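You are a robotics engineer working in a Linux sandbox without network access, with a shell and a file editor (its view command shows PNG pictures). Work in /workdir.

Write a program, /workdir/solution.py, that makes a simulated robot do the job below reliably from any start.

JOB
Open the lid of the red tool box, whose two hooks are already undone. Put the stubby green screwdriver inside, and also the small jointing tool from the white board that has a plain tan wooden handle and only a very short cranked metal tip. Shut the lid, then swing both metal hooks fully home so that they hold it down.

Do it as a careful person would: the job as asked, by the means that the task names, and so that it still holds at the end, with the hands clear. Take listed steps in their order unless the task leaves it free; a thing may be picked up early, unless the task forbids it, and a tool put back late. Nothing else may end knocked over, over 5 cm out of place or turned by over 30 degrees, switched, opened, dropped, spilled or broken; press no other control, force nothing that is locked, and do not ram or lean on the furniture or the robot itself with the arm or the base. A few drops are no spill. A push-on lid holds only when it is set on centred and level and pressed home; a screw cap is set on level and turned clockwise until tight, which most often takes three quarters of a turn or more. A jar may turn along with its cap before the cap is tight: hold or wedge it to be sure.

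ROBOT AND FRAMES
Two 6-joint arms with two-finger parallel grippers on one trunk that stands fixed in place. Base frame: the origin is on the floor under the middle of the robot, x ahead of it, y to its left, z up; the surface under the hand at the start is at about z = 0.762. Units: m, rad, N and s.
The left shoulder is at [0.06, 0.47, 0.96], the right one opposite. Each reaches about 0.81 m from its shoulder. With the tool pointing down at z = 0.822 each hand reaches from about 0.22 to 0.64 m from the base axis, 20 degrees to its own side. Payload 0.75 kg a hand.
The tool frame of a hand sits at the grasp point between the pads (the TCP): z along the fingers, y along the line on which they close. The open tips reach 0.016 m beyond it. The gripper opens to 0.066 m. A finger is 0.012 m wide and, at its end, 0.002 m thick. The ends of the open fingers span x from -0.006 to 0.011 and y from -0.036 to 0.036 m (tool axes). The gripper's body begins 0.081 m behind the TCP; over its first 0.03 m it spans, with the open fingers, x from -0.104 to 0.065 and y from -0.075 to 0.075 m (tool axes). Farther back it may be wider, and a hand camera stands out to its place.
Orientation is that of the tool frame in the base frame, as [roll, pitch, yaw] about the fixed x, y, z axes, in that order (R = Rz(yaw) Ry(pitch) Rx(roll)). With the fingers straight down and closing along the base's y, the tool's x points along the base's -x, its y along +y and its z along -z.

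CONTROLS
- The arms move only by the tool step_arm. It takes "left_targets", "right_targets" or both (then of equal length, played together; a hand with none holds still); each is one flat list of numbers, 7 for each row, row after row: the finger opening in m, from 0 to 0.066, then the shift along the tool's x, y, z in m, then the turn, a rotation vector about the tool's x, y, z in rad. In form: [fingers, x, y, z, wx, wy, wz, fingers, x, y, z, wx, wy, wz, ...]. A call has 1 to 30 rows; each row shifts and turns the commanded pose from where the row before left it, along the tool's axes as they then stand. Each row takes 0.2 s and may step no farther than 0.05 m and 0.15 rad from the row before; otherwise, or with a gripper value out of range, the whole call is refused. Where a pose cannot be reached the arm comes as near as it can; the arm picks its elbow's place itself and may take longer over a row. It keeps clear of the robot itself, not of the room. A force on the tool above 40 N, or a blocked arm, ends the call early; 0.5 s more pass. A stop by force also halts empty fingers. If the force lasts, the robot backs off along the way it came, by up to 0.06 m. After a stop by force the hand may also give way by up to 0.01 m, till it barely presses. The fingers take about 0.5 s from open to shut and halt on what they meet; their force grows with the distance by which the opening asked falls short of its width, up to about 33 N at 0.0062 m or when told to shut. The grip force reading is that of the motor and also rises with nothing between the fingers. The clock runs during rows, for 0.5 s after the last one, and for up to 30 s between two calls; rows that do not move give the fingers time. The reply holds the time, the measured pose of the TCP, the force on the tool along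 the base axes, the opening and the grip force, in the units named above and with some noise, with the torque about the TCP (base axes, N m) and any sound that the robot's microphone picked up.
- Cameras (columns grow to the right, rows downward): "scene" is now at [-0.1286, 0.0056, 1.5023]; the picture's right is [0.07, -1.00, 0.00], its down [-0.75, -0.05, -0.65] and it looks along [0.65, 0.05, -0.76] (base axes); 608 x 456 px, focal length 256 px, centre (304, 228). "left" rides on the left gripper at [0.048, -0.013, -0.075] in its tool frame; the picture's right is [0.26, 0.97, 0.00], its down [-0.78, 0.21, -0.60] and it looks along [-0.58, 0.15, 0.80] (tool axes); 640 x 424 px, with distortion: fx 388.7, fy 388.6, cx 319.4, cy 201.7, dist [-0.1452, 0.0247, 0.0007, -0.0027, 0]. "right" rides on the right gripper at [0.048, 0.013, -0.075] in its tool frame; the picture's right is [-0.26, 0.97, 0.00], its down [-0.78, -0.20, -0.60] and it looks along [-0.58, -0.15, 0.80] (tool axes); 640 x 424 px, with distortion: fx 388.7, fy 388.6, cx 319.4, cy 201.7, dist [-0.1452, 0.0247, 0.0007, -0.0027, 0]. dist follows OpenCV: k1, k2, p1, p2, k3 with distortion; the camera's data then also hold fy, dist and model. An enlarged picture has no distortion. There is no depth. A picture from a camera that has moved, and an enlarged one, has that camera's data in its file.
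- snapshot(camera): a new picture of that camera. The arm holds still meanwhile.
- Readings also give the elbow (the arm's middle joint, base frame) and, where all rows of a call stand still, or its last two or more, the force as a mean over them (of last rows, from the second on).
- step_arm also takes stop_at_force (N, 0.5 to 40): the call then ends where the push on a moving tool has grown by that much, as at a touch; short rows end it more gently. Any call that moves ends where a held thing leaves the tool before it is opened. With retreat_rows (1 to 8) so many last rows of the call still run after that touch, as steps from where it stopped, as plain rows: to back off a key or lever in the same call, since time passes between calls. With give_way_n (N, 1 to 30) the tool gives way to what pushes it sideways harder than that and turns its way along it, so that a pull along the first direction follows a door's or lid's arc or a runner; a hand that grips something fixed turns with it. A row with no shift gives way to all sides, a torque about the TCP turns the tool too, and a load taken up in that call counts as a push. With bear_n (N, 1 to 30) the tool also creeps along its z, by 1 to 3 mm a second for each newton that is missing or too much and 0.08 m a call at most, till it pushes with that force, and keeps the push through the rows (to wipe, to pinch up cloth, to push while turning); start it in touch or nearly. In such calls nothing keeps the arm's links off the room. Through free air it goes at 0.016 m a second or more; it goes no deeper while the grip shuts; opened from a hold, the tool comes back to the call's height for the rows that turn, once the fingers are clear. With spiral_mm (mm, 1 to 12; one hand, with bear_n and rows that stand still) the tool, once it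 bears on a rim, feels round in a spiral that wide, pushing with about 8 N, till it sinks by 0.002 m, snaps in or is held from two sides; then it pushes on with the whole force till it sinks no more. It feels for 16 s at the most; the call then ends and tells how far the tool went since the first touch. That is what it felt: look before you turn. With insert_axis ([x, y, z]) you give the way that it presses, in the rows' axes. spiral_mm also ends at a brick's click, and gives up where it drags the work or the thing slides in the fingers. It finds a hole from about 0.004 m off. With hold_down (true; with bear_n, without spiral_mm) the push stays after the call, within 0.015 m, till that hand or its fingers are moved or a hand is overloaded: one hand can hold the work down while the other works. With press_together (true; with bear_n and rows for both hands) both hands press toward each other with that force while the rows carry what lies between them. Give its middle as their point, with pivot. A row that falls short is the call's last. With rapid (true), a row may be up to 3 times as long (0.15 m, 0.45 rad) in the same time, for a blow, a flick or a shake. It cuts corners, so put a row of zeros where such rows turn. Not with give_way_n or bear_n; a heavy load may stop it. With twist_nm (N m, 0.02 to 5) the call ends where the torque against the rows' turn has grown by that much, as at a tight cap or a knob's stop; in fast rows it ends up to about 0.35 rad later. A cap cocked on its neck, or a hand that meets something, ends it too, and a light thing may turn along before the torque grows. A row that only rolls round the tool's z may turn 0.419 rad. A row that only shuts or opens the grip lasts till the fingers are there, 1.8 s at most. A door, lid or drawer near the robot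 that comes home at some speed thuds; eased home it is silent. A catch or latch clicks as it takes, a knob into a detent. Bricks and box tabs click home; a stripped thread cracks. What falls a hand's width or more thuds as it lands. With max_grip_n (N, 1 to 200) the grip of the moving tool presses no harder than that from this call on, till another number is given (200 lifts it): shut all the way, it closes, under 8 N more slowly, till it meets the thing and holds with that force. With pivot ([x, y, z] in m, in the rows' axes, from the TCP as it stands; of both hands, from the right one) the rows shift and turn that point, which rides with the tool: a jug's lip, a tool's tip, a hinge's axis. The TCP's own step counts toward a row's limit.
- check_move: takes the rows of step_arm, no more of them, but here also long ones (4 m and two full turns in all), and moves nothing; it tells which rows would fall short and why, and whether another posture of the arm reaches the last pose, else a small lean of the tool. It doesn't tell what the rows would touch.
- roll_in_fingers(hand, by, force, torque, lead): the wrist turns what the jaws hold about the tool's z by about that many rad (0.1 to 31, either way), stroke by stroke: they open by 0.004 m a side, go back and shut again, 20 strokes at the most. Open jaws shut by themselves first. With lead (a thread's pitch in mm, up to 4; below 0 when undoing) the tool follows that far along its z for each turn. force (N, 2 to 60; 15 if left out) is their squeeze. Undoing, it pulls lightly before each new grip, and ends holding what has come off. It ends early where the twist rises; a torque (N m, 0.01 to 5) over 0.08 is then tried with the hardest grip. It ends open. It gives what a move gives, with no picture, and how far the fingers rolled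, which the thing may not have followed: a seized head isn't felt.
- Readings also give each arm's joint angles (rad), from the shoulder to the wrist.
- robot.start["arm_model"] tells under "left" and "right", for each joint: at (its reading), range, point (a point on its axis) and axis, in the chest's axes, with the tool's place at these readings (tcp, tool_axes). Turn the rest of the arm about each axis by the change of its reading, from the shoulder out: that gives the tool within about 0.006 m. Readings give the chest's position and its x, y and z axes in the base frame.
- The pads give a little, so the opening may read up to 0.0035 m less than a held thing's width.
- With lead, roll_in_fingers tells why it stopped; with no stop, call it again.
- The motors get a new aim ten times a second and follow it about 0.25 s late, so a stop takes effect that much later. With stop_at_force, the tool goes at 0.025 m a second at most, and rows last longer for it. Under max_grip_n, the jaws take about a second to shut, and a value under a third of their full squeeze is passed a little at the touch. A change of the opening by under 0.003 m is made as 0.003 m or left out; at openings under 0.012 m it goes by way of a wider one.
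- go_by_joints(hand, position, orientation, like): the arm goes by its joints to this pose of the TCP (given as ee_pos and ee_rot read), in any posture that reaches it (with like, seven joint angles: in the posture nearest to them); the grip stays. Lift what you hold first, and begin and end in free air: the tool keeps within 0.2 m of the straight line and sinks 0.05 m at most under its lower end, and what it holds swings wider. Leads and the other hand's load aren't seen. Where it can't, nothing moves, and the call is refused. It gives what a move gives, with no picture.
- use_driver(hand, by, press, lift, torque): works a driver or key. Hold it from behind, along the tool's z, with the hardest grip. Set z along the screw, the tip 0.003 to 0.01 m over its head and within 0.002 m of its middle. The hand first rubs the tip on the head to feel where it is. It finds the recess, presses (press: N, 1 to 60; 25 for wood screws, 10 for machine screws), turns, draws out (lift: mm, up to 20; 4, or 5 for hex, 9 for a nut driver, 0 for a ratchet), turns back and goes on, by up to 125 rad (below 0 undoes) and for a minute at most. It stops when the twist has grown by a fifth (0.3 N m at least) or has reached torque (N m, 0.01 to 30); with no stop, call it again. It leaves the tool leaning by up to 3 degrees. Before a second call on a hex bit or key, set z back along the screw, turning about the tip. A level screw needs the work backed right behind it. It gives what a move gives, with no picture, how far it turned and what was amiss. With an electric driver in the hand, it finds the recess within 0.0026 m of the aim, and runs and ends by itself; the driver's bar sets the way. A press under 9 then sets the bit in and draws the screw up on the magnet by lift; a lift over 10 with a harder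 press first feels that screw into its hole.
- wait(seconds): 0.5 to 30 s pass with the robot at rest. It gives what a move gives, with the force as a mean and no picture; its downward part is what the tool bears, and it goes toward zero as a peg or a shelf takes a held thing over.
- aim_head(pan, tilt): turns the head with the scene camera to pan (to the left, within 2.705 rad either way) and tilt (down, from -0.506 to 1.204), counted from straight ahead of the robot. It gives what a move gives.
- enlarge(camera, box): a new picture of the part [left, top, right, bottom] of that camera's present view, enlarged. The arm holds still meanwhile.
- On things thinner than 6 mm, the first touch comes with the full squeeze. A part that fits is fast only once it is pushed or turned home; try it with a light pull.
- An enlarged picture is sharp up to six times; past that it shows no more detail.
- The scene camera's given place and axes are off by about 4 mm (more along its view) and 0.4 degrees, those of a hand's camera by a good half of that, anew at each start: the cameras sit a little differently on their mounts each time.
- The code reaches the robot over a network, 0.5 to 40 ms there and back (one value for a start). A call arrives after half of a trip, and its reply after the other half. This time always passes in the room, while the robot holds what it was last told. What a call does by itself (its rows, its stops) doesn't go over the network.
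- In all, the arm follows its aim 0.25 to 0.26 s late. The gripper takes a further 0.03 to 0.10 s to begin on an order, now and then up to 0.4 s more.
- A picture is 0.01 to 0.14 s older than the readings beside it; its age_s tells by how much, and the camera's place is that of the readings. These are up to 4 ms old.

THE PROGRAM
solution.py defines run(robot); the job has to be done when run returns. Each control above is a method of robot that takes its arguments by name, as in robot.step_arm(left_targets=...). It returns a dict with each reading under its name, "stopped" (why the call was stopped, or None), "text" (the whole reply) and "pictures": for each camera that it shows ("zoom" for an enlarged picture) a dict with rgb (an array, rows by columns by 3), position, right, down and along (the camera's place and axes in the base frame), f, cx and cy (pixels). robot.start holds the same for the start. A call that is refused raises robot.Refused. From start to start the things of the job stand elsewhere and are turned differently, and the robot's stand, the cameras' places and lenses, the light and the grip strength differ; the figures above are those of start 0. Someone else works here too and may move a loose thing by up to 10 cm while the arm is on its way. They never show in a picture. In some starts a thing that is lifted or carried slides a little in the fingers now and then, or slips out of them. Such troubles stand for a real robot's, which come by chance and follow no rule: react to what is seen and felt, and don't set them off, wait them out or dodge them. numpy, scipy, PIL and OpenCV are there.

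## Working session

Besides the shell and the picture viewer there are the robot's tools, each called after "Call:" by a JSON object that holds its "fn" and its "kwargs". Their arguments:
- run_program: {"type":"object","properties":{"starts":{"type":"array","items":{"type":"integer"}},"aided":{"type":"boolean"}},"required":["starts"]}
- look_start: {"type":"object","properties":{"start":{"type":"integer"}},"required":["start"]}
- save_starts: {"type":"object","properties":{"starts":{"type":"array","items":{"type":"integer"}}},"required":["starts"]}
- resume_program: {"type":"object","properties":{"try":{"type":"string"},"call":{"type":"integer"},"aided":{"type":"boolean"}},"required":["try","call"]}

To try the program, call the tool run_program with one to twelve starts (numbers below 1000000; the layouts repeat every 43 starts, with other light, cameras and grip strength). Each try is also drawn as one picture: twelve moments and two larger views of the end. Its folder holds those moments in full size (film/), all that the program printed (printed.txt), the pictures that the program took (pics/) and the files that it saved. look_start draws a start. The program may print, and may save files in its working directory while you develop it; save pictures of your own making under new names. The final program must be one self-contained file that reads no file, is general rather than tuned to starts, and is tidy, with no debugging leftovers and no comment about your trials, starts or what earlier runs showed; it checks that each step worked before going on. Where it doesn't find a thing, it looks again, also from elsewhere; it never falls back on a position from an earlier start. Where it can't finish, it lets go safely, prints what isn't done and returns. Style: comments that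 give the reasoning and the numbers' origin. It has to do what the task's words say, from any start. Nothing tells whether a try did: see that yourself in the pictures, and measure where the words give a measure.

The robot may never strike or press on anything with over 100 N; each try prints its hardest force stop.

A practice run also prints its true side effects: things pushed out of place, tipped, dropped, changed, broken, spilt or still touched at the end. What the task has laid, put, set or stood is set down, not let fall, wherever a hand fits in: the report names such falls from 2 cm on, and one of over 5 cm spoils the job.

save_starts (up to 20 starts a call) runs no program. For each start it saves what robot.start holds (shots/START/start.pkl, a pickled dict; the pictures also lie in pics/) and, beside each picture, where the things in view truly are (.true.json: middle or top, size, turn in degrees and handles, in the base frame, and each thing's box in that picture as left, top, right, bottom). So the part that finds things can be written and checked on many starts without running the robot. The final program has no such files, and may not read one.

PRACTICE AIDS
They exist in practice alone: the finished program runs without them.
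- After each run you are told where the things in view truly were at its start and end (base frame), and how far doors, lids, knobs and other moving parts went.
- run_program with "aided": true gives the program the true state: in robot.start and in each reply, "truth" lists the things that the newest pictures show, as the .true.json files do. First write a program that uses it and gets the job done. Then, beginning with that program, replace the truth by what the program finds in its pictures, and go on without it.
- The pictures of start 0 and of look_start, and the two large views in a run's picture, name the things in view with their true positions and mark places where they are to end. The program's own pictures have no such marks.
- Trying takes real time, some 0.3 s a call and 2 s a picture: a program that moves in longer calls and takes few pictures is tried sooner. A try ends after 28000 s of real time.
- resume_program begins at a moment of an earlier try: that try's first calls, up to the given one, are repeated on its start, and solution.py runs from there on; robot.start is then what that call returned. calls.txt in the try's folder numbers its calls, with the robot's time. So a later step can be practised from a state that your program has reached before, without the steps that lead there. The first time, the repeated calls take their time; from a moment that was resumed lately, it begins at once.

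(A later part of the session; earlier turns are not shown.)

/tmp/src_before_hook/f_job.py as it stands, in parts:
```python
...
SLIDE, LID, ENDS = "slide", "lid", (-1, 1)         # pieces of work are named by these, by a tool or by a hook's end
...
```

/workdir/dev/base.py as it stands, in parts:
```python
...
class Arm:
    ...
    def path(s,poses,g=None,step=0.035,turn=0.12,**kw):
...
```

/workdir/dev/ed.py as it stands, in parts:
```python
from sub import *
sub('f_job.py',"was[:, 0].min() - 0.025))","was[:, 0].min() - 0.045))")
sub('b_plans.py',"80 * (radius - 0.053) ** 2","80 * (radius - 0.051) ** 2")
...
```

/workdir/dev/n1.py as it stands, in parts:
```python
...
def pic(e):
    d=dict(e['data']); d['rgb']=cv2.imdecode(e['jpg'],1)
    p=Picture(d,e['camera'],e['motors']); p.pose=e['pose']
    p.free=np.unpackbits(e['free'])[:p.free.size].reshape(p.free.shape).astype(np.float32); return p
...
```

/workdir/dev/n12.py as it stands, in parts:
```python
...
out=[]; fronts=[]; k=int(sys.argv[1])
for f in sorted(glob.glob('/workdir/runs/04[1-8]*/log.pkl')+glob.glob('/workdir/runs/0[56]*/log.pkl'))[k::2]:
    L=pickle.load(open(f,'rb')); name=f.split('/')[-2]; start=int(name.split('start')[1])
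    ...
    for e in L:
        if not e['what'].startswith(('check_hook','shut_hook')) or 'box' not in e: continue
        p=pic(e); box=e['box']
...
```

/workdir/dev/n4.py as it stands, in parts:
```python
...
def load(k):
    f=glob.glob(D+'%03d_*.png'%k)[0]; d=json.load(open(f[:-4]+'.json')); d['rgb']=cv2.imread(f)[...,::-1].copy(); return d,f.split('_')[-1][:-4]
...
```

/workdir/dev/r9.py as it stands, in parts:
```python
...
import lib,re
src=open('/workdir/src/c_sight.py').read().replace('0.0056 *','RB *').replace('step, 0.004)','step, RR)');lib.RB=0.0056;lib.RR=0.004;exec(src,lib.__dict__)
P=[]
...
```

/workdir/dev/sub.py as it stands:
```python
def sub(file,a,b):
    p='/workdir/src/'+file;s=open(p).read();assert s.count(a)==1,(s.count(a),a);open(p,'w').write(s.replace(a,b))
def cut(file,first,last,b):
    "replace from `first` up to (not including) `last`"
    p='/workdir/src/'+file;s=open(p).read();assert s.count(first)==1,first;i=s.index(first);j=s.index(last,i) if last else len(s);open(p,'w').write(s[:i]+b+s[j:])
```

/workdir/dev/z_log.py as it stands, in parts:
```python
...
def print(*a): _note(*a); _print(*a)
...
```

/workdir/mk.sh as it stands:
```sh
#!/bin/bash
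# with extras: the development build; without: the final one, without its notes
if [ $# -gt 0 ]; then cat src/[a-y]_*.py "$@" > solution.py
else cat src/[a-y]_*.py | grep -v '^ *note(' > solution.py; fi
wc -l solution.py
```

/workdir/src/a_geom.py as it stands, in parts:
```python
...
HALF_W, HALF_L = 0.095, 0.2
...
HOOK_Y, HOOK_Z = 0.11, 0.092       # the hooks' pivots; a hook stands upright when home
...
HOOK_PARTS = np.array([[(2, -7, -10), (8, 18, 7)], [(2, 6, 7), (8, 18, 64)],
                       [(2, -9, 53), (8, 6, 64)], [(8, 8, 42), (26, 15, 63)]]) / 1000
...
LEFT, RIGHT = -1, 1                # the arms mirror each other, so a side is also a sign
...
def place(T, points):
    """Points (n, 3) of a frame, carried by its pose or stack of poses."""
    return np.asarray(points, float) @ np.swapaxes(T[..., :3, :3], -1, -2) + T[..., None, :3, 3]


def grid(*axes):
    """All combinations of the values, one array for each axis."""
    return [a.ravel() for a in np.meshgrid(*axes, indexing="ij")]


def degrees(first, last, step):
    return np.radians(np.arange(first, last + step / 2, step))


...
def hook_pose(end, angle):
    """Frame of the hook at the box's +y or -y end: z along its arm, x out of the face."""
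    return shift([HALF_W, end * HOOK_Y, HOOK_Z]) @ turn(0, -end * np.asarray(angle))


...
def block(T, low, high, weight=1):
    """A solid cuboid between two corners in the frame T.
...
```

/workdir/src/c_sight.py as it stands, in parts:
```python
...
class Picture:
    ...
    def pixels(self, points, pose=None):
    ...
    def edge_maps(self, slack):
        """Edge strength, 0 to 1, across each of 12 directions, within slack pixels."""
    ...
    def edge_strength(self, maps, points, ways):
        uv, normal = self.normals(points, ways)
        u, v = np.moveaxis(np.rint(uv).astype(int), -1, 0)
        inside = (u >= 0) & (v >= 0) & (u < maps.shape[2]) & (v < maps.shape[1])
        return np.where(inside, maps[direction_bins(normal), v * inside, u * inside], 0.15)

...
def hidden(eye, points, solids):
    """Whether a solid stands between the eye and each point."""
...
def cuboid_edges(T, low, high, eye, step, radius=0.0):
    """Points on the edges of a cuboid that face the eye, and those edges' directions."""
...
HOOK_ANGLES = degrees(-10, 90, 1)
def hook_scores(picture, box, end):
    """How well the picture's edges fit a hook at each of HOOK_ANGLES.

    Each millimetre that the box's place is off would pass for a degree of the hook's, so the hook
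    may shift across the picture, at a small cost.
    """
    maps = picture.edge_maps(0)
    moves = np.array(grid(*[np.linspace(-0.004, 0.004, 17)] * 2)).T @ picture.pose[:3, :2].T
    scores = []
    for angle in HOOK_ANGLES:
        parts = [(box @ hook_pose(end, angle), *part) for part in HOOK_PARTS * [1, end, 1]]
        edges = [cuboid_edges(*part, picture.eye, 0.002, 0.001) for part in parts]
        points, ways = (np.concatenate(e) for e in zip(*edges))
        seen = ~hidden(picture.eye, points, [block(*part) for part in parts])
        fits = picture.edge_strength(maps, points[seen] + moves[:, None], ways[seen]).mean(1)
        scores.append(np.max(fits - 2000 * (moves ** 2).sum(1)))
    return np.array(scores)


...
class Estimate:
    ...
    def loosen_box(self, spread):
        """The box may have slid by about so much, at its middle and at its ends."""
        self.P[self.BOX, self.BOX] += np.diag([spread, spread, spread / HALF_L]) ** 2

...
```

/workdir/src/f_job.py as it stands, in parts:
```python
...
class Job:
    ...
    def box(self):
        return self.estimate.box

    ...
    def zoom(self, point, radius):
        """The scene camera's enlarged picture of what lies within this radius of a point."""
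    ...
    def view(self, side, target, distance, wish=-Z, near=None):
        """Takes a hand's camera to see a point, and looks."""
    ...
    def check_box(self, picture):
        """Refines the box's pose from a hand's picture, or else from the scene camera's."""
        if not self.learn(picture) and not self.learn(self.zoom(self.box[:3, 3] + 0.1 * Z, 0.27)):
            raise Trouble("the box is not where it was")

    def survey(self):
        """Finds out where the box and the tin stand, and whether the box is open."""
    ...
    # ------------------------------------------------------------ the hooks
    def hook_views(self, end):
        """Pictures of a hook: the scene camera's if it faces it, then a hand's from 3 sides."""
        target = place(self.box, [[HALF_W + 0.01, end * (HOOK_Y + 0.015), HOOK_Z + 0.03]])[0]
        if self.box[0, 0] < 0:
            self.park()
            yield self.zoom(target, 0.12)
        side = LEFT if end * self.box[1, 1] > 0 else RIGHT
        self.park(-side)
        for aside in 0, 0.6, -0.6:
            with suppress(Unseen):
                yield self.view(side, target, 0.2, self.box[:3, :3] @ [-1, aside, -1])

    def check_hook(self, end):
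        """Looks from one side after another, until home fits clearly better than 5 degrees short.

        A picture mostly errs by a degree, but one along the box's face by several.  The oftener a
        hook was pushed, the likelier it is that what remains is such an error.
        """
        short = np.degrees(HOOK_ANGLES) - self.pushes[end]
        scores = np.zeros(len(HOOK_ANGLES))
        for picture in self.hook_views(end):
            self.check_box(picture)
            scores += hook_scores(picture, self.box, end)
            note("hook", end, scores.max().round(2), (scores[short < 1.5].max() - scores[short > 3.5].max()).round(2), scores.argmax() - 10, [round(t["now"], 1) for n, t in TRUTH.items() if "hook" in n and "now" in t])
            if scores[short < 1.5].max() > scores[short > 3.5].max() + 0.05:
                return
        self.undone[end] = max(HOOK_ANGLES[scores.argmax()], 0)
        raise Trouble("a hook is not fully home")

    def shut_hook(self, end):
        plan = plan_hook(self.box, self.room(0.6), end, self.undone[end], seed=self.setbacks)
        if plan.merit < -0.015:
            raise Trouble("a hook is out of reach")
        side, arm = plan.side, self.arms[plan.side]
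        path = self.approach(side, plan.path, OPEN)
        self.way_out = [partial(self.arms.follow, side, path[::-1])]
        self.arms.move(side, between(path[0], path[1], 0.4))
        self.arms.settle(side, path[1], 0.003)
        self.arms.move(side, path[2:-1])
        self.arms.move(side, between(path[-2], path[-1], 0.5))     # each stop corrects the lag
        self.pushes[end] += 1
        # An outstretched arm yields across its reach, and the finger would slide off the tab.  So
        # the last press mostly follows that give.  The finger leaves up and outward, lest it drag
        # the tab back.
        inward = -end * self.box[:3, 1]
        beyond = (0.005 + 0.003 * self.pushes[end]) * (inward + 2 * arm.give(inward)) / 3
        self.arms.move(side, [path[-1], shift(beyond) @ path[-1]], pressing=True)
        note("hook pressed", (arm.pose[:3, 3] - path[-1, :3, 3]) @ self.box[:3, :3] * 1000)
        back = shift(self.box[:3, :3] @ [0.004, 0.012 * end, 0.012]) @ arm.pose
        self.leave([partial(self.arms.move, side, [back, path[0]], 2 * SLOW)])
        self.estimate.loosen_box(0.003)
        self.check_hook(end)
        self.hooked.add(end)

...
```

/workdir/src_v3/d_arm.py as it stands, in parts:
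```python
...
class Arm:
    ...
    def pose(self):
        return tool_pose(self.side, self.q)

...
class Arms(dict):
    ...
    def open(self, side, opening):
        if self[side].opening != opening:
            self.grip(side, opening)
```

View /tmp/x.png

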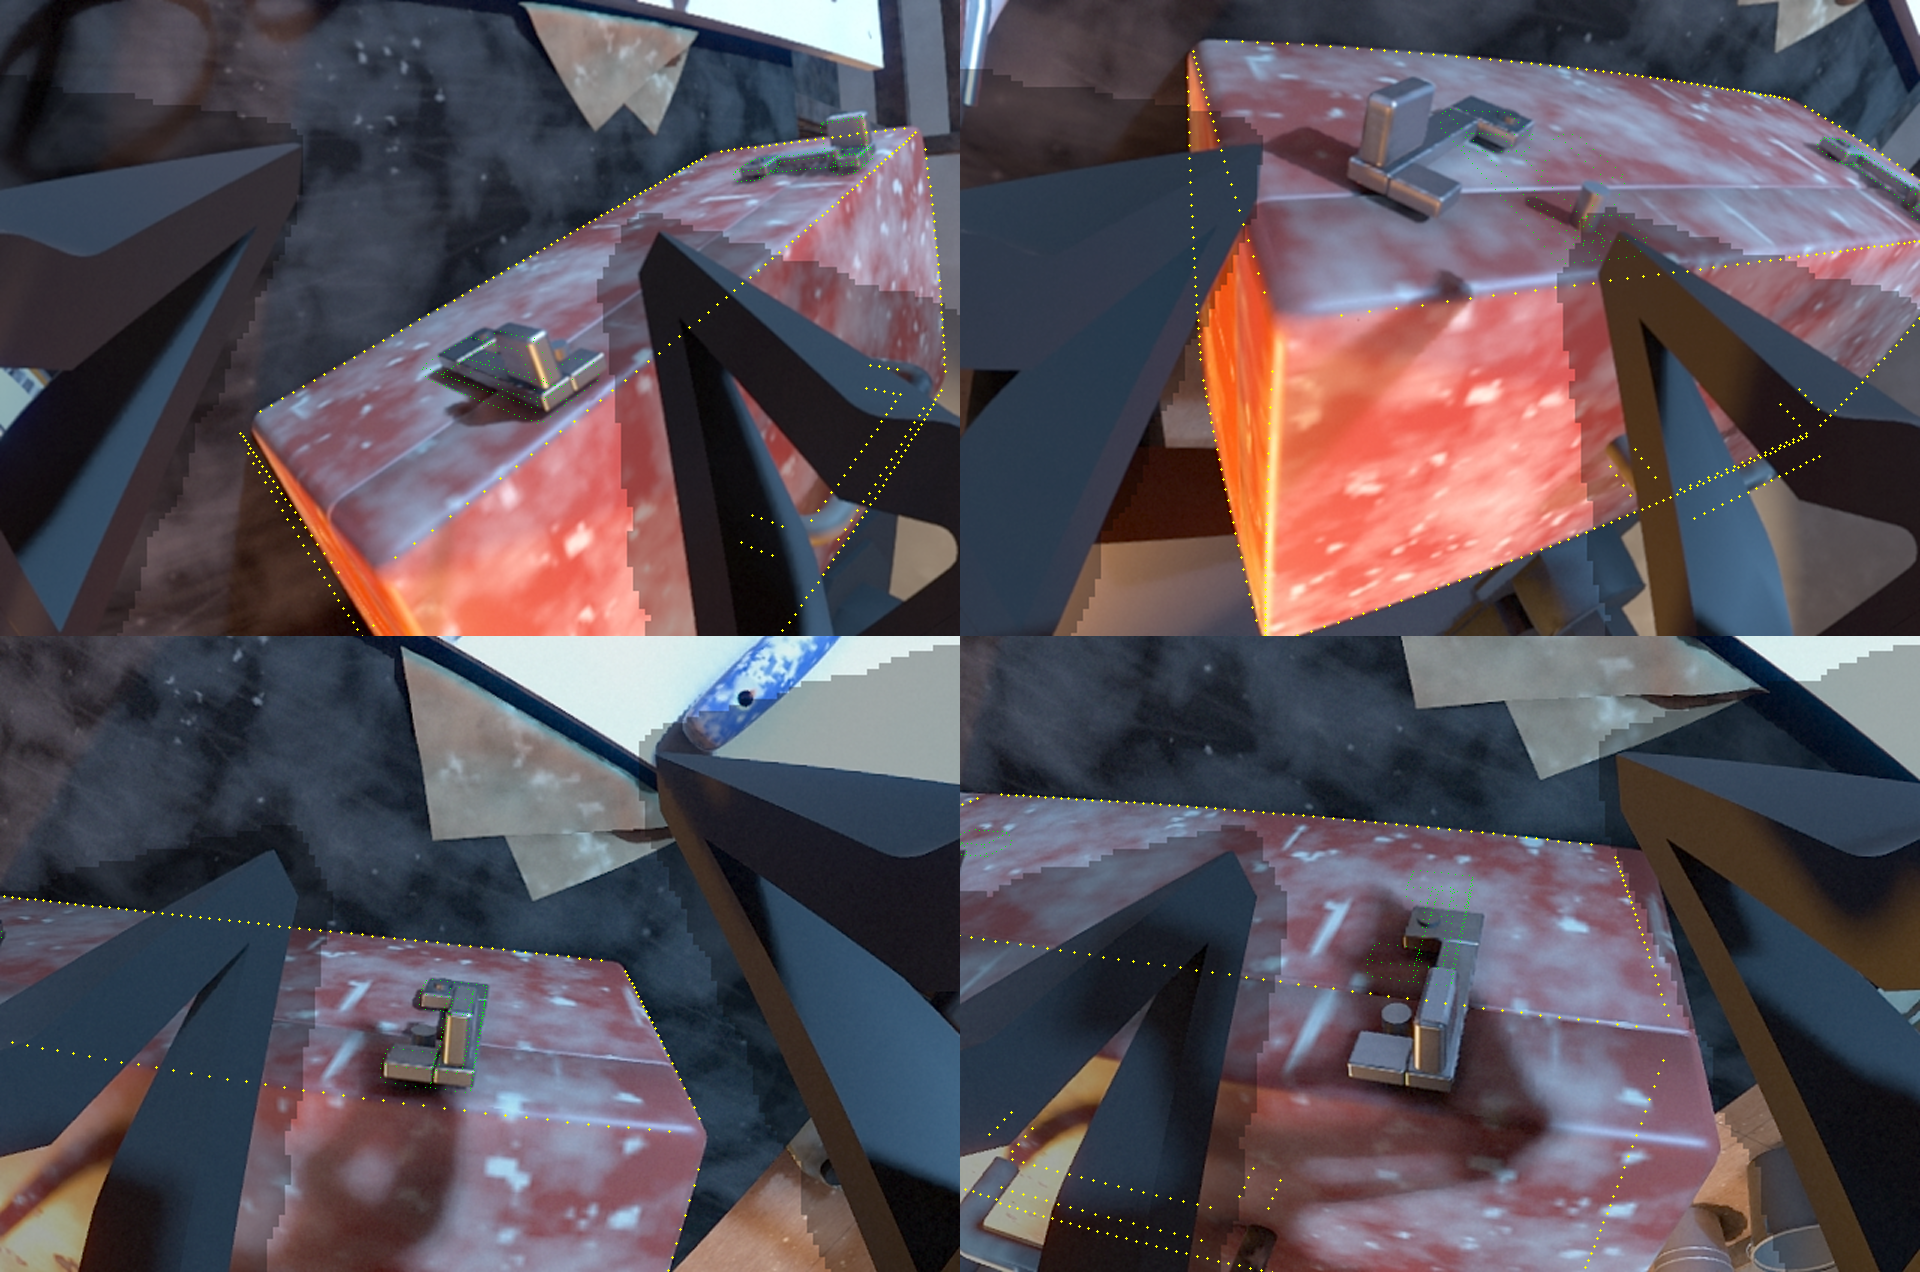

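```bash
cd /workdir && python - <<'EOF'
import sys; sys.path.insert(0,'dev')
from sub import *
cut('f_job.py','    def hook_views(self, end):','        self.undone[end] = max(','''    def hook_views(self, end):
        """Pictures of a hook: the scene camera's if it faces it, then a hand's from 3 sides."""
        target = place(self.box, [[HALF_W + 0.01, end * (HOOK_Y + 0.015), HOOK_Z + 0.03]])[0]
        if self.box[0, 0] < 0:
            yield self.zoom(target, 0.12)
        side = LEFT if end * self.box[1, 1] > 0 else RIGHT
        for aside in 0, 0.6, -0.6:
            with suppress(Unseen):
                yield self.view(side, target, 0.2, self.box[:3, :3] @ [-1, aside, -1])

    def check_hook(self, end):
        """Looks from one side after another, until home fits clearly better than 5 degrees off.

        A picture mostly errs by a degree, but one along the box's face by several.  The oftener a
        hook was pushed, the likelier it is that what remains is such an error.
        """
        self.survey()                      # the push may have shoved the box by a centimetre
        off = np.abs(np.degrees(HOOK_ANGLES)) - self.pushes[end]
        scores = np.zeros(len(HOOK_ANGLES))
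        for picture in self.hook_views(end):
            self.check_box(picture)
            scores += hook_scores(picture, self.box, end)
            note("hook", end, scores.max().round(2), (scores[off < 1.5].max() - scores[off > 3.5].max()).round(2), scores.argmax() - 10, [round(t["now"], 1) for n, t in TRUTH.items() if "hook" in n and "now" in t])
            if scores[off < 1.5].max() > scores[off > 3.5].max() + 0.05:
                return
''')
sub('f_job.py','''        self.estimate.loosen_box(0.003)
        self.check_hook(end)''','''        self.check_hook(end)''')
EOF
cd dev; cat > n15.py <<'EOF'
from n1 import *
import pickle
np.set_printoptions(precision=2,suppress=True,linewidth=170)
def hs(picture, box, end, R=0.009):
    maps = picture.edge_maps(0)
    moves = np.array(grid(*[np.arange(-R, R+1e-6, 0.0005)] * 2)).T @ picture.pose[:3, :2].T
    scores = []
    for angle in degrees(-10,30,1):
        parts = [(box @ hook_pose(end, angle), *part) for part in HOOK_PARTS * [1, end, 1]]
        edges = [cuboid_edges(*part, picture.eye, 0.002, 0.001) for part in parts]
        points, ways = (np.concatenate(e) for e in zip(*edges))
        seen = ~hidden(picture.eye, points, [block(*part) for part in parts])
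        scores.append(picture.edge_strength(maps, points[seen] + moves[:, None], ways[seen]).mean(1))
    return np.array(scores),moves
out=[]; k=int(sys.argv[1])
for f in sorted(glob.glob('/workdir/runs/04[1-8]*/log.pkl')+glob.glob('/workdir/runs/0[56]*/log.pkl'))[k::2]:
    L=pickle.load(open(f,'rb')); name=f.split('/')[-2]
    for e in L:
        if not e['what'].startswith(('check_hook')) or 'box' not in e or e['camera']==0: continue
        p=pic(e); box=e['box']
        c=[np.linalg.norm(p.pixels(place(box,[[HALF_W,end*HOOK_Y,0.12]]))[0]-np.array(p.rgb.shape[1::-1])/2) for end in ENDS]
        end=ENDS[int(np.argmin(c))]
        at=place(box,[[HALF_W,end*HOOK_Y,0.12]])[0]
        h=[t for n,t in e['truth'].items() if 'hook' in n and np.linalg.norm(np.array(t['centre'])-at)<0.06 and t['call']==e['call']]
        if not h or h[0]['now']>22: continue
        s,m=hs(p,box,end); out.append(dict(name=name,end=end,true=h[0]['now'],s=s,r=np.linalg.norm(m,axis=1)*1000))
pickle.dump(out,open(f'/tmp/hq{k}.pkl','wb'))
EOF
(python n15.py 0 & python n15.py 1; wait) 2>&1 | tail -5
cat > n16.py <<'EOF'
import pickle,numpy as np
np.set_printoptions(precision=2,suppress=True,linewidth=170)
O=sum([pickle.load(open(f'/tmp/hq{k}.pkl','rb')) for k in (0,1)],[]); A=np.arange(-10,31); print(len(O))
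for R,pen in (4,0.002),(4,0.001),(6,0.001),(9,0.001),(9,0.0005),(9,0):
    C=[(o['s']-pen*o['r']**2)[:,o['r']<R*1.2].max(1) for o in O]
    e=np.array([A[c.argmax()]-o['true'] for c,o in zip(C,O)])
    def margin(c,a): return c[abs(a)<2.5].max()-c[abs(a)>4.5].max() if (abs(a)<2.5).any() else -1
    good=np.array([margin(c,A-o['true']) for c,o in zip(C,O)])
    bad=[np.sort([margin(c,A-o['true']+d) for c,o in zip(C,O)])[-3:] for d in (4,5,6,8)]
    print(R,pen,'err',np.sort(e)[[0,1,2,3,-4,-3,-2,-1]],'sd %.2f'%e.std(),'pass %.2f'%(good>0.05).mean(),*bad)
EOF
python n16.py
```

```text
105
4 0.002 err [-8.4 -3.  -2.  -2.   3.   4.   4.7  5. ] sd 1.44 pass 0.89 [0.03 0.04 0.05] [0.   0.02 0.03] [-0.02 -0.01  0.06] [-0.05 -0.04  0.04]
4 0.001 err [-8.4 -3.  -2.  -1.2  3.   4.   4.7  5. ] sd 1.43 pass 0.86 [0.02 0.03 0.03] [-0.    0.01  0.02] [-0.02 -0.01  0.04] [-0.05 -0.04  0.02]
6 0.001 err [-3.  -2.  -1.4 -1.2  4.7  5.   5.9  6.3] sd 1.42 pass 0.83 [0.03 0.03 0.03] [-0.   -0.    0.01] [-0.02 -0.01 -0.  ] [-0.05 -0.04 -0.  ]
9 0.001 err [-3.  -2.  -1.4 -1.2  4.7  5.   5.9  7.3] sd 1.47 pass 0.80 [0.02 0.03 0.03] [-0.   -0.    0.01] [-0.02 -0.01 -0.  ] [-0.05 -0.04 -0.  ]
9 0.0005 err [-3.  -2.  -2.  -1.4  7.3  8.  10.  10. ] sd 2.07 pass 0.77 [0.03 0.03 0.03] [-0.01  0.01  0.01] [-0.02 -0.01  0.  ] [-0.05 -0.04 -0.03]
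9 0 err [-3.  -2.  -2.  -1.2 10.  10.  13.  16. ] sd 3.05 pass 0.74 [0.02 0.03 0.05] [0.   0.01 0.03] [-0.02 -0.01 -0.01] [-0.04 -0.04 -0.04]
```

```bash
cd /workdir && python - <<'EOF'
import sys; sys.path.insert(0,'dev')
from sub import *
sub('c_sight.py','np.linspace(-0.004, 0.004, 17)','np.linspace(-0.007, 0.007, 29)')
sub('c_sight.py','fits - 2000 *','fits - 1000 *')
EOF
cd dev; sed -i "s/if not e\['what'\].startswith(('check_hook','shut_hook')) or/if not e['what'].startswith('check_hook') or/" n12.py; (python n12.py 0 & python n12.py 1; wait) 2>&1 | tail -5; python n13.py; cd ..; sed -n '/def survey/,/def find_tin/p' src/f_job.py
```

```text
back 78 [0.03 0.03 0.04 0.09 0.1 ]
front 27 [0.25 0.25 0.29 0.34 0.35]
front angles [48.   48.65 51.   53.   53.  ]
time 2.2965016400636133
26 err [0.  0.  0.  0.  1.  1.5 2. ] contrast [0.32 0.33 0.35 0.43 0.49]
108 err [-3.   -1.37 -1.    0.    1.51  5.73 87.  ] contrast [0.04 0.08 0.22 0.3  0.42]
   048_start440 check_hook 0.0 4.0 0.28 0.51
   048_start451 check_hook 11.3 4.7 0.35 0.75
   048_start451 check_hook 15.8 -0.8 0.15 0.61
   051_start494 check_hook 0.0 0.0 0.11 0.49
   052_start623 check_hook 0.0 -3.0 0.18 0.53
   053_start666 check_hook 0.0 2.0 0.05 0.46
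   062_start795 check_hook 3.7 0.3 0.16 0.5
   062_start795 check_hook 3.7 6.3 0.18 0.67
   048_start479 check_hook 0.0 87.0 0.04 0.18
   051_start479 check_hook 0.0 3.0 0.4 0.6
   052_start580 check_hook 0.0 0.0 0.07 0.46
   062_start794 check_hook 10.1 5.9 0.28 0.5
home [0.1  0.1  0.1  0.12 0.12 0.15 0.19]
 short by 4 [-0.046, -0.044, -0.041, -0.037, -0.033, -0.023, -0.018, 0.001]
 short by 5 [-0.096, -0.088, -0.086, -0.081, -0.075, -0.073, -0.065, -0.04]
 short by 6 [-0.136, -0.128, -0.122, -0.121, -0.118, -0.107, -0.103, -0.079]
home [-0.02 -0.01  0.04  0.05  0.09  0.13  0.23]
 short by 4 [0.015, 0.015, 0.02, 0.02, 0.032, 0.034, 0.042, 0.05]
 short by 5 [-0.018, -0.017, -0.016, -0.013, -0.01, -0.008, -0.003, 0.015]
 short by 6 [-0.034, -0.034, -0.028, -0.022, -0.021, -0.02, -0.018, -0.011]
    def survey(self):
        """Finds out where the box and the tin stand, and whether the box is open."""
        self.park()
        picture = self.zoom([0.42, 0, TABLE + 0.1], 0.42)
        self.find_tin(picture)
        self.find_box(picture)
        if self.home is None:
            self.find_front()
            self.home = self.box
        elif self.last_seen is not None and apart(self.last_seen, self.box)[0] > 0.015:
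            self.home = self.box @ inv(self.last_seen) @ self.home     # someone else has moved it
        self.last_seen = self.box

    def find_box(self, picture):
        """Searches the whole bench each time: near a wrong place the long edges may fit as well."""
        angles = [0] if self.home is None else [0, LID_OPEN]
        found = [(*search_box(picture, angle), angle) for angle in angles]
        note("lid", np.round([f[0] for f in found], 2))
        _, x, y, yaw, angle = max(found, key=lambda fit: fit[0] + 0.05 * (fit[-1] == self.lid))
        if not angle and self.home is not None:    # shut, the box looks alike from front and back
            yaw += np.pi * (np.cos(yaw - yaw_of(self.home)) < 0)
        far, turned = apart(self.box, on_bench(x, y, yaw))
        if far > 0.012 or turned > 0.07:
            self.estimate.set_box(on_bench(x, y, yaw), 0.01)
        self.estimate.loosen_box(0.004)
        self.estimate.set_lid(angle)
        if not self.learn(self.zoom(self.box[:3, 3] + 0.1 * Z, 0.29)):
            raise Trouble("the tool box is not to be seen")

    def find_front(self):
        """Turns the box's frame so that its x points to the side with the hooks."""
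        self.estimate.x[2] += np.pi * (self.box[0, 0] > 0)
        picture = self.zoom(place(self.box, [[HALF_W, 0, 0.1]])[0], 0.17)
        self.learn(picture)
        scores = [hook_scores(picture, self.box, end) for end in ENDS]
        note("front", [(float(s.max().round(2)), float(np.median(s).round(2)), int(s.argmax() - 10)) for s in scores])
        self.estimate.x[2] -= np.pi * (np.mean([s.max() - np.median(s) for s in scores]) < 0.17)

    def find_tin(self, picture):
```

```bash
cd /workdir && ./mk.sh && python /tmp/unused.py; awk 'length>100' solution.py; grep -n "note(\|TRUTH" solution.py; python -c "import solution"; diff final_v3.py solution.py; cp solution.py final_v4.py; python - <<'EOF'
print([l+43*20 for l in (6,20,21,25,10,1,3,15,29,8,31,40)])
EOF
```

```text
2157 solution.py
def run
undefined set()
36,37c36,37
< HOOK_PARTS = np.array([[(2, -7, -7), (8, 16, 10)], [(2, 6, 10), (8, 16, 52)],
<                        [(2, -8, 52), (8, 16, 64)], [(8, 8, 44), (26, 16, 64)]]) / 1000
---
> HOOK_PARTS = np.array([[(2, -7, -10), (8, 18, 7)], [(2, 6, 7), (8, 18, 64)],
>                        [(2, -9, 53), (8, 6, 64)], [(8, 8, 42), (26, 15, 63)]]) / 1000
969,970c969,975
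<     """How well the picture's edges fit a hook at each of HOOK_ANGLES."""
<     maps = picture.edge_maps(1)
---
>     """How well the picture's edges fit a hook at each of HOOK_ANGLES.
> 
>     Each millimetre that the box's place is off would pass for a degree of the hook's, so the hook
>     may shift across the picture, at a small cost.
>     """
>     maps = picture.edge_maps(0)
>     moves = np.array(grid(*[np.linspace(-0.007, 0.007, 29)] * 2)).T @ picture.pose[:3, :2].T
973,975c978,979
<         T = box @ hook_pose(end, angle)
<         edges = [cuboid_edges(T, low, high, picture.eye, 0.002)
<                  for low, high in HOOK_PARTS * [1, end, 1]]
---
>         parts = [(box @ hook_pose(end, angle), *part) for part in HOOK_PARTS * [1, end, 1]]
>         edges = [cuboid_edges(*part, picture.eye, 0.002, 0.001) for part in parts]
977c981,983
<         scores.append(picture.edge_strength(maps, points, ways).mean())
---
>         seen = ~hidden(picture.eye, points, [block(*part) for part in parts])
>         fits = picture.edge_strength(maps, points[seen] + moves[:, None], ways[seen]).mean(1)
>         scores.append(np.max(fits - 1000 * (moves ** 2).sum(1)))
1642c1648
<         self.estimate.x[2] -= np.pi * (np.mean([s.max() - np.median(s) for s in scores]) < 0.12)
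---
>         self.estimate.x[2] -= np.pi * (np.mean([s.max() - np.median(s) for s in scores]) < 0.17)
1953d1958
<             self.park()
1956d1960
<         self.park(-side)
1962c1966
<         """Looks that a hook is home.  One picture errs by up to 4 degrees, so more may have a say.
---
>         """Looks from one side after another, until home fits clearly better than 5 degrees off.
1964c1968,1969
<         The oftener a hook was pushed, the likelier it is that a few degrees are such an error.
---
>         A picture mostly errs by a degree, but one along the box's face by several.  The oftener a
>         hook was pushed, the likelier it is that what remains is such an error.
1965a1971,1972
>         self.survey()                      # the push may have shoved the box by a centimetre
>         off = np.abs(np.degrees(HOOK_ANGLES)) - self.pushes[end]
1970c1977
<             if -6.5 < np.degrees(HOOK_ANGLES[scores.argmax()]) < 2.5 + self.pushes[end]:
---
>             if scores[off < 1.5].max() > scores[off > 3.5].max() + 0.05:
1995d2001
<         self.estimate.loosen_box(0.003)
[866, 880, 881, 885, 870, 861, 863, 875, 889, 868, 891, 900]
```

Call:
{"fn": "run_program", "kwargs": {"starts": [866,880,881,885,870,861,863,875,889,868,891,900]}}

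```text
start 866: the program ran to its end; ended at 501 s after 218 calls; force stops 0; side effects: none; picture: runs/063_start866/film.png
truly, at the start (base frame, m): tool box lid middle [0.415, -0.211, 0.915], turned to -0.0 degrees (shut 0.0, open 105.0); stubby screwdriver middle [0.43, 0.16, 0.939], turned -90.0 degrees; tool box middle [0.415, -0.211, 0.822], turned 127.0 degrees; short jointer middle [0.724, -0.483, 0.792], turned 67.0 degrees; right tool box hook middle [0.414, -0.034, 0.87], turned to 50.4 degrees (shut 0.0, open 80.0); left tool box hook middle [0.584, -0.264, 0.87], turned to 50.2 degrees (shut 0.0, open 80.0); lid middle [0.43, 0.16, 0.921], turned -90.0 degrees; emulsion tin middle [0.43, 0.16, 0.84], turned -90.0 degrees
truly, at the end (base frame, m): tool box lid middle [0.391, -0.194, 0.915], turned to -0.0 degrees (shut 0.0, open 105.0); tool box middle [0.391, -0.194, 0.822], turned 109.0 degrees; right tool box hook middle [0.452, -0.048, 0.889], turned to 0.0 degrees (shut 0.0, open 80.0); left tool box hook middle [0.528, -0.273, 0.889], turned to 0.0 degrees (shut 0.0, open 80.0)
truly, parts that move: tool box lid turns from 0 (shut) to 105 (open) degrees: -0 at the start, -0 to 105 on the way, -0 at the end; right tool box hook turns from 0 (shut) to 80 (open) degrees: 50.4 at the start, -0 to 52.6 on the way, 0 at the end; left tool box hook turns from 0 (shut) to 80 (open) degrees: 50.2 at the start, -0 to 52.4 on the way, 0 at the end; safety drawer slides from 0 (shut) to 330 (open) mm: 0 at the start, 0 to 0 on the way, 0 at the end; fixings drawer slides from 0 (shut) to 330 (open) mm: 0 at the start, 0 to 0 on the way, 0 at the end
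Both tools are in the box, the lid is shut and both hooks are home. The box stands 2.7 cm from its place.

start 880: the program ran to its end; ended at 513 s after 220 calls; force stops 0; side effects: none; picture: runs/063_start880/film.png
truly, at the start (base frame, m): tool box lid middle [0.446, -0.123, 0.915], turned to -0.0 degrees (shut 0.0, open 105.0); stubby screwdriver middle [0.48, 0.21, 0.939], turned -90.0 degrees; tool box middle [0.446, -0.123, 0.822], turned 103.0 degrees; short jointer middle [0.774, -0.433, 0.792], turned 67.0 degrees; lid middle [0.48, 0.21, 0.921], turned -90.0 degrees; emulsion tin middle [0.48, 0.21, 0.84], turned -90.0 degrees
truly, at the end (base frame, m): tool box lid middle [0.429, -0.145, 0.915], turned to -0.0 degrees (shut 0.0, open 105.0); tool box middle [0.429, -0.145, 0.822], turned 102.0 degrees; right tool box hook middle [0.505, -0.006, 0.889], turned to 0.0 degrees (shut 0.0, open 80.0); left tool box hook middle [0.556, -0.239, 0.889], turned to 0.0 degrees (shut 0.0, open 80.0)
truly, parts that move: tool box lid turns from 0 (shut) to 105 (open) degrees: -0 at the start, -0 to 105 on the way, -0 at the end; right tool box hook turns from 0 (shut) to 80 (open) degrees: 50.3 at the start, -0 to 52 on the way, 0 at the end; safety drawer slides from 0 (shut) to 330 (open) mm: 0 at the start, 0 to 0 on the way, 0 at the end; left tool box hook turns from 0 (shut) to 80 (open) degrees: 50.6 at the start, -0 to 51.9 on the way, 0 at the end; fixings drawer slides from 0 (shut) to 330 (open) mm: 0 at the start, 0 to 0 on the way, 0 at the end
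Both tools are in the box, the lid is shut and both hooks are home. The box stands 2.9 cm from its place.

start 881: the program ran to its end; ended at 530 s after 216 calls; force stops 0; side effects: none; picture: runs/063_start881/film.png
truly, at the start (base frame, m): tool box lid middle [0.412, -0.232, 0.915], turned to -0.0 degrees (shut 0.0, open 105.0); stubby screwdriver middle [0.38, 0.11, 0.939], turned -90.0 degrees; tool box middle [0.412, -0.232, 0.822], turned 69.0 degrees; short jointer middle [0.674, -0.533, 0.792], turned 67.0 degrees; left tool box hook middle [0.459, -0.403, 0.869], turned to 50.3 degrees (shut 0.0, open 80.0); lid middle [0.38, 0.11, 0.921], turned -90.0 degrees; tan rag middle [0.563, -0.314, 0.765], its own corners [[0.588, -0.222, 0.769], [0.509, -0.344, 0.763], [0.59, -0.402, 0.767], [0.51, -0.282, 0.763]], 62% lying open
truly, at the end (base frame, m): tool box lid middle [0.393, -0.236, 0.915], turned to -0.0 degrees (shut 0.0, open 105.0); tool box middle [0.393, -0.236, 0.822], turned 91.0 degrees; right tool box hook middle [0.495, -0.115, 0.889], turned to 0.0 degrees (shut 0.0, open 80.0); left tool box hook middle [0.5, -0.354, 0.889], turned to 0.0 degrees (shut 0.0, open 80.0); plywood spot board middle [0.36, 0.76, 0.773], turned -90.0 degrees
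truly, parts that move: tool box lid turns from 0 (shut) to 105 (open) degrees: -0 at the start, -0 to 105 on the way, -0 at the end; left tool box hook turns from 0 (shut) to 80 (open) degrees: 50.3 at the start, -0 to 52 on the way, 0 at the end; right tool box hook turns from 0 (shut) to 80 (open) degrees: 50.7 at the start, -0 to 52.1 on the way, 0 at the end
Both tools are in the box, the lid is shut and both hooks are home. The box stands 1.9 cm from its place.

start 885: the program ran to its end; ended at 525 s after 223 calls; force stops 0; side effects: none; picture: runs/063_start885/film.png
truly, at the start (base frame, m): tool box lid middle [0.445, -0.15, 0.915], turned to -0.0 degrees (shut 0.0, open 105.0); stubby screwdriver middle [0.38, 0.21, 0.939], turned -90.0 degrees; tool box middle [0.445, -0.15, 0.822], turned 80.0 degrees; short jointer middle [0.674, -0.433, 0.792], turned 67.0 degrees; left tool box hook middle [0.522, -0.309, 0.87], turned to 50.1 degrees (shut 0.0, open 80.0); lid middle [0.38, 0.21, 0.921], turned -90.0 degrees; emulsion tin middle [0.38, 0.21, 0.84], turned -90.0 degrees
truly, at the end (base frame, m): tool box lid middle [0.424, -0.149, 0.915], turned to -0.0 degrees (shut 0.0, open 105.0); tool box middle [0.424, -0.149, 0.822], turned 97.0 degrees; right tool box hook middle [0.513, -0.018, 0.889], turned to 0.0 degrees (shut 0.0, open 80.0); left tool box hook middle [0.543, -0.254, 0.889], turned to 0.0 degrees (shut 0.0, open 80.0); lid middle [0.38, 0.21, 0.921], turned -90.0 degrees
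truly, parts that move: tool box lid turns from 0 (shut) to 105 (open) degrees: -0 at the start, -0 to 105 on the way, -0 at the end; left tool box hook turns from 0 (shut) to 80 (open) degrees: 50.1 at the start, -0 to 52 on the way, 0 at the end; right tool box hook turns from 0 (shut) to 80 (open) degrees: 50.1 at the start, -0 to 52.3 on the way, 0 at the end; safety drawer slides from 0 (shut) to 330 (open) mm: 0 at the start, 0 to 0 on the way, 0 at the end
Both tools are in the box, the lid is shut and both hooks are home. The box stands 2.4 cm from its place.

start 870: the program ran to its end; ended at 521 s after 224 calls; force stops 0; side effects: none; picture: runs/063_start870/film.png
truly, at the start (base frame, m): tool box lid middle [0.376, 0.058, 0.915], turned to -0.0 degrees (shut 0.0, open 105.0); stubby screwdriver middle [0.38, 0.36, 0.939], turned -90.0 degrees; tool box middle [0.376, 0.058, 0.822], turned 51.0 degrees; short jointer middle [0.674, -0.283, 0.792], turned 67.0 degrees; lid middle [0.38, 0.36, 0.921], turned -90.0 degrees; emulsion tin middle [0.38, 0.36, 0.84], turned -90.0 degrees
truly, at the end (base frame, m): tool box lid middle [0.379, 0.058, 0.915], turned to -0.0 degrees (shut 0.0, open 105.0); tool box middle [0.379, 0.058, 0.822], turned 75.0 degrees; right tool box hook middle [0.511, 0.145, 0.889], turned to 0.0 degrees (shut 0.0, open 80.0); left tool box hook middle [0.449, -0.085, 0.889], turned to 0.0 degrees (shut 0.0, open 80.0); lid middle [0.379, 0.361, 0.921], turned -90.0 degrees; emulsion tin middle [0.379, 0.361, 0.84], turned -90.0 degrees
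truly, parts that move: tool box lid turns from 0 (shut) to 105 (open) degrees: -0 at the start, -0 to 105 on the way, -0 at the end; right tool box hook turns from 0 (shut) to 80 (open) degrees: 50.3 at the start, -0 to 53.3 on the way, 0 at the end; left tool box hook turns from 0 (shut) to 80 (open) degrees: 50.3 at the start, -0 to 52.2 on the way, 0 at the end
Both tools are in the box, the lid is shut and both hooks are home. The box stands 0.3 cm from its place.

start 861: the program ran to its end; ended at 418 s after 199 calls; force stops 0; side effects: none; picture: runs/063_start861/film.png
truly, at the start (base frame, m): tool box lid middle [0.354, -0.129, 0.915], turned to -0.0 degrees (shut 0.0, open 105.0); stubby screwdriver middle [0.38, 0.21, 0.939], turned -90.0 degrees; tool box middle [0.354, -0.129, 0.822], turned 90.0 degrees; short jointer middle [0.674, -0.433, 0.792], turned 67.0 degrees; lid middle [0.38, 0.21, 0.921], turned -90.0 degrees; emulsion tin middle [0.38, 0.21, 0.84], turned -90.0 degrees; tan rag middle [0.563, -0.213, 0.765], its own corners [[0.588, -0.122, 0.769], [0.509, -0.244, 0.763], [0.59, -0.302, 0.767], [0.51, -0.182, 0.763]], 62% lying open
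truly, at the end (base frame, m): tool box lid middle [0.348, -0.127, 0.915], turned to -0.0 degrees (shut 0.0, open 105.0); tool box middle [0.347, -0.127, 0.822], turned 90.0 degrees; right tool box hook middle [0.452, -0.008, 0.889], turned to 0.0 degrees (shut 0.0, open 80.0); left tool box hook middle [0.451, -0.246, 0.889], turned to 0.0 degrees (shut 0.0, open 80.0); lid middle [0.38, 0.21, 0.921], turned -90.0 degrees
truly, parts that move: tool box lid turns from 0 (shut) to 105 (open) degrees: -0 at the start, -0 to 105 on the way, -0 at the end; right tool box hook turns from 0 (shut) to 80 (open) degrees: 50.3 at the start, -0 to 51.9 on the way, 0 at the end; left tool box hook turns from 0 (shut) to 80 (open) degrees: 50.5 at the start, -0 to 51.8 on the way, 0 at the end
Both tools are in the box, the lid is shut and both hooks are home. The box stands 0.8 cm from its place.

start 863: the program ran to its end; ended at 400 s after 190 calls; force stops 0; side effects: none; picture: runs/063_start863/film.png
truly, at the start (base frame, m): tool box lid middle [0.38, -0.142, 0.915], turned to -0.0 degrees (shut 0.0, open 105.0); stubby screwdriver middle [0.38, 0.26, 0.939], turned -90.0 degrees; tool box middle [0.38, -0.142, 0.822], turned -84.0 degrees; short jointer middle [0.674, -0.383, 0.792], turned 67.0 degrees; right tool box hook middle [0.29, -0.294, 0.869], turned to 50.3 degrees (shut 0.0, open 80.0); left tool box hook middle [0.262, -0.01, 0.869], turned to 50.3 degrees (shut 0.0, open 80.0); lid middle [0.38, 0.26, 0.921], turned -90.0 degrees; emulsion tin middle [0.38, 0.26, 0.84], turned -90.0 degrees
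truly, at the end (base frame, m): tool box lid middle [0.383, -0.136, 0.915], turned to -0.0 degrees (shut 0.0, open 105.0); tool box middle [0.383, -0.136, 0.822], turned -85.0 degrees; right tool box hook middle [0.29, -0.264, 0.889], turned to 0.0 degrees (shut 0.0, open 80.0); left tool box hook middle [0.268, -0.027, 0.889], turned to 0.0 degrees (shut 0.0, open 80.0); lid middle [0.38, 0.26, 0.921], turned -90.0 degrees
truly, parts that move: tool box lid turns from 0 (shut) to 105 (open) degrees: -0 at the start, -0 to 105 on the way, -0 at the end; right tool box hook turns from 0 (shut) to 80 (open) degrees: 50.3 at the start, -0 to 51.9 on the way, 0 at the end; left tool box hook turns from 0 (shut) to 80 (open) degrees: 50.3 at the start, -0 to 51.8 on the way, 0 at the end; safety drawer slides from 0 (shut) to 330 (open) mm: 0 at the start, 0 to 0 on the way, 0 at the end
Both tools are in the box, the lid is shut and both hooks are home. The box stands 0.7 cm from its place.

start 875: the program ran to its end; ended at 441 s after 202 calls; force stops 0; side effects: none; picture: runs/063_start875/film.png
truly, at the start (base frame, m): tool box lid middle [0.405, -0.068, 0.915], turned to -0.0 degrees (shut 0.0, open 105.0); stubby screwdriver middle [0.38, 0.31, 0.939], turned -90.0 degrees; tool box middle [0.404, -0.068, 0.822], turned 103.0 degrees; short jointer middle [0.674, -0.333, 0.792], turned 67.0 degrees; lid middle [0.38, 0.31, 0.921], turned -90.0 degrees; emulsion tin middle [0.38, 0.31, 0.84], turned -90.0 degrees
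truly, at the end (base frame, m): tool box lid middle [0.403, -0.072, 0.915], turned to -0.0 degrees (shut 0.0, open 105.0); tool box middle [0.403, -0.072, 0.822], turned 103.0 degrees; right tool box hook middle [0.478, 0.068, 0.889], turned to 0.0 degrees (shut 0.0, open 80.0); left tool box hook middle [0.532, -0.164, 0.889], turned to 0.0 degrees (shut 0.0, open 80.0); lid middle [0.38, 0.31, 0.921], turned -90.0 degrees; emulsion tin middle [0.38, 0.31, 0.84], turned -90.0 degrees
truly, parts that move: tool box lid turns from 0 (shut) to 105 (open) degrees: -0 at the start, -0 to 105 on the way, -0 at the end; right tool box hook turns from 0 (shut) to 80 (open) degrees: 50.4 at the start, -0 to 51.8 on the way, 0 at the end; left tool box hook turns from 0 (shut) to 80 (open) degrees: 50.2 at the start, -0 to 51.5 on the way, 0 at the end
Both tools are in the box, the lid is shut and both hooks are home. The box stands 0.5 cm from its place.

start 889: the program ran to its end; ended at 411 s after 199 calls; force stops 0; side effects: none; picture: runs/063_start889/film.png
truly, at the start (base frame, m): tool box lid middle [0.407, -0.062, 0.915], turned to -0.0 degrees (shut 0.0, open 105.0); stubby screwdriver middle [0.38, 0.31, 0.939], turned -90.0 degrees; tool box middle [0.407, -0.062, 0.822], turned 98.0 degrees; short jointer middle [0.674, -0.333, 0.792], turned 67.0 degrees; lid middle [0.38, 0.31, 0.921], turned -90.0 degrees; emulsion tin middle [0.38, 0.31, 0.84], turned -90.0 degrees
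truly, at the end (base frame, m): tool box lid middle [0.405, -0.065, 0.915], turned to -0.0 degrees (shut 0.0, open 105.0); tool box middle [0.405, -0.065, 0.822], turned 98.0 degrees; right tool box hook middle [0.492, 0.068, 0.889], turned to 0.0 degrees (shut 0.0, open 80.0); left tool box hook middle [0.525, -0.168, 0.889], turned to 0.0 degrees (shut 0.0, open 80.0); lid middle [0.38, 0.31, 0.921], turned -90.0 degrees; emulsion tin middle [0.38, 0.31, 0.84], turned -90.0 degrees
truly, parts that move: tool box lid turns from 0 (shut) to 105 (open) degrees: -0 at the start, -0 to 105 on the way, -0 at the end; right tool box hook turns from 0 (shut) to 80 (open) degrees: 50.4 at the start, -0 to 51.7 on the way, 0 at the end; left tool box hook turns from 0 (shut) to 80 (open) degrees: 50.2 at the start, -0 to 51.4 on the way, 0 at the end
Both tools are in the box, the lid is shut and both hooks are home. The box stands 0.6 cm from its place.

start 868: the program ran to its end; ended at 412 s after 193 calls; force stops 0; side effects: none; picture: runs/063_start868/film.png
truly, at the start (base frame, m): tool box lid middle [0.377, -0.083, 0.915], turned to -0.0 degrees (shut 0.0, open 105.0); stubby screwdriver middle [0.38, 0.31, 0.939], turned -90.0 degrees; tool box middle [0.377, -0.083, 0.822], turned -92.0 degrees; short jointer middle [0.674, -0.333, 0.792], turned 67.0 degrees; right tool box hook middle [0.268, -0.222, 0.869], turned to 50.3 degrees (shut 0.0, open 80.0); left tool box hook middle [0.277, 0.063, 0.869], turned to 50.3 degrees (shut 0.0, open 80.0); lid middle [0.38, 0.31, 0.921], turned -90.0 degrees; emulsion tin middle [0.38, 0.31, 0.84], turned -90.0 degrees; tan rag middle [0.563, -0.114, 0.765], its own corners [[0.588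, -0.022, 0.769], [0.509, -0.144, 0.763], [0.59, -0.202, 0.767], [0.51, -0.082, 0.763]], 62% lying open
truly, at the end (base frame, m): tool box lid middle [0.384, -0.079, 0.915], turned to -0.0 degrees (shut 0.0, open 105.0); tool box middle [0.384, -0.079, 0.822], turned -92.0 degrees; right tool box hook middle [0.276, -0.195, 0.889], turned to 0.0 degrees (shut 0.0, open 80.0); left tool box hook middle [0.283, 0.043, 0.889], turned to 0.0 degrees (shut 0.0, open 80.0); lid middle [0.38, 0.31, 0.921], turned -90.0 degrees; emulsion tin middle [0.38, 0.31, 0.84], turned -90.0 degrees
truly, parts that move: tool box lid turns from 0 (shut) to 105 (open) degrees: -0 at the start, -0 to 105 on the way, -0 at the end; right tool box hook turns from 0 (shut) to 80 (open) degrees: 50.3 at the start, -0 to 52 on the way, 0 at the end; left tool box hook turns from 0 (shut) to 80 (open) degrees: 50.3 at the start, -0 to 51.9 on the way, 0 at the end
Both tools are in the box, the lid is shut and both hooks are home. The box stands 0.7 cm from its place.

start 891: the program ran to its end; ended at 395 s after 189 calls; force stops 0; side effects: none; picture: runs/063_start891/film.png
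truly, at the start (base frame, m): tool box lid middle [0.416, 0.043, 0.915], turned to -0.0 degrees (shut 0.0, open 105.0); stubby screwdriver middle [0.38, 0.41, 0.939], turned -90.0 degrees; tool box middle [0.416, 0.043, 0.822], turned -95.0 degrees; short jointer middle [0.674, -0.233, 0.792], turned 67.0 degrees; right tool box hook middle [0.299, -0.09, 0.869], turned to 50.3 degrees (shut 0.0, open 80.0); left tool box hook middle [0.325, 0.195, 0.869], turned to 50.3 degrees (shut 0.0, open 80.0); lid middle [0.38, 0.41, 0.921], turned -90.0 degrees; emulsion tin middle [0.38, 0.41, 0.84], turned -90.0 degrees
truly, at the end (base frame, m): tool box lid middle [0.417, 0.044, 0.915], turned to -0.0 degrees (shut 0.0, open 105.0); tool box middle [0.417, 0.044, 0.822], turned -95.0 degrees; right tool box hook middle [0.302, -0.065, 0.889], turned to 0.0 degrees (shut 0.0, open 80.0); left tool box hook middle [0.325, 0.173, 0.889], turned to 0.0 degrees (shut 0.0, open 80.0); lid middle [0.38, 0.41, 0.921], turned -90.0 degrees; emulsion tin middle [0.38, 0.41, 0.84], turned -90.0 degrees
truly, parts that move: tool box lid turns from 0 (shut) to 105 (open) degrees: -0 at the start, -0 to 105 on the way, -0 at the end; right tool box hook turns from 0 (shut) to 80 (open) degrees: 50.3 at the start, -0 to 52.1 on the way, 0 at the end; left tool box hook turns from 0 (shut) to 80 (open) degrees: 50.3 at the start, -0 to 52 on the way, 0 at the end
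Both tools are in the box, the lid is shut and both hooks are home. The box stands 0.3 cm from its place.

start 900: the program ran to its end; ended at 454 s after 221 calls; force stops 0; side effects: none; picture: runs/063_start900/film.png
truly, at the start (base frame, m): tool box lid middle [0.417, -0.069, 0.915], turned to -0.0 degrees (shut 0.0, open 105.0); stubby screwdriver middle [0.38, 0.31, 0.939], turned -90.0 degrees; tool box middle [0.417, -0.069, 0.822], turned 81.0 degrees; short jointer middle [0.674, -0.333, 0.792], turned 67.0 degrees; lid middle [0.38, 0.31, 0.921], turned -90.0 degrees; emulsion tin middle [0.38, 0.31, 0.84], turned -90.0 degrees
truly, at the end (base frame, m): tool box lid middle [0.418, -0.069, 0.915], turned to -0.0 degrees (shut 0.0, open 105.0); tool box middle [0.417, -0.069, 0.822], turned 86.0 degrees; right tool box hook middle [0.53, 0.042, 0.889], turned to 0.0 degrees (shut 0.0, open 80.0); left tool box hook middle [0.513, -0.195, 0.889], turned to 0.0 degrees (shut 0.0, open 80.0); lid middle [0.38, 0.31, 0.921], turned -90.0 degrees; emulsion tin middle [0.38, 0.31, 0.84], turned -90.0 degrees
truly, parts that move: tool box lid turns from 0 (shut) to 105 (open) degrees: -0 at the start, -0 to 105 on the way, -0 at the end; right tool box hook turns from 0 (shut) to 80 (open) degrees: 50.2 at the start, -0 to 52 on the way, 0 at the end; left tool box hook turns from 0 (shut) to 80 (open) degrees: 50.4 at the start, -0 to 51.9 on the way, 0 at the end
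Both tools are in the box, the lid is shut and both hooks are home. The box stands 0.2 cm from its place.
```

```bash
cd /workdir; python dev/inside.py 063; ls /tmp/inside_063*
```

```text
runs/063_start861 ['115_left.png', '150_right.png']
runs/063_start863 ['119_left.png', '153_right.png']
runs/063_start866 ['088_left.png', '135_left.png', '171_right.png']
runs/063_start868 ['116_left.png', '155_right.png']
runs/063_start870 ['144_left.png', '179_right.png']
runs/063_start875 ['118_left.png', '154_right.png']
runs/063_start880 ['090_left.png', '140_left.png', '178_right.png']
runs/063_start881 ['137_right.png', '170_right.png']
runs/063_start885 ['146_left.png', '183_right.png']
runs/063_start889 ['115_left.png', '153_right.png']
runs/063_start891 ['117_left.png', '151_right.png']
runs/063_start900 ['142_left.png', '178_right.png', '197_left.png']
/tmp/inside_063_0.png
/tmp/inside_063_1.png
```

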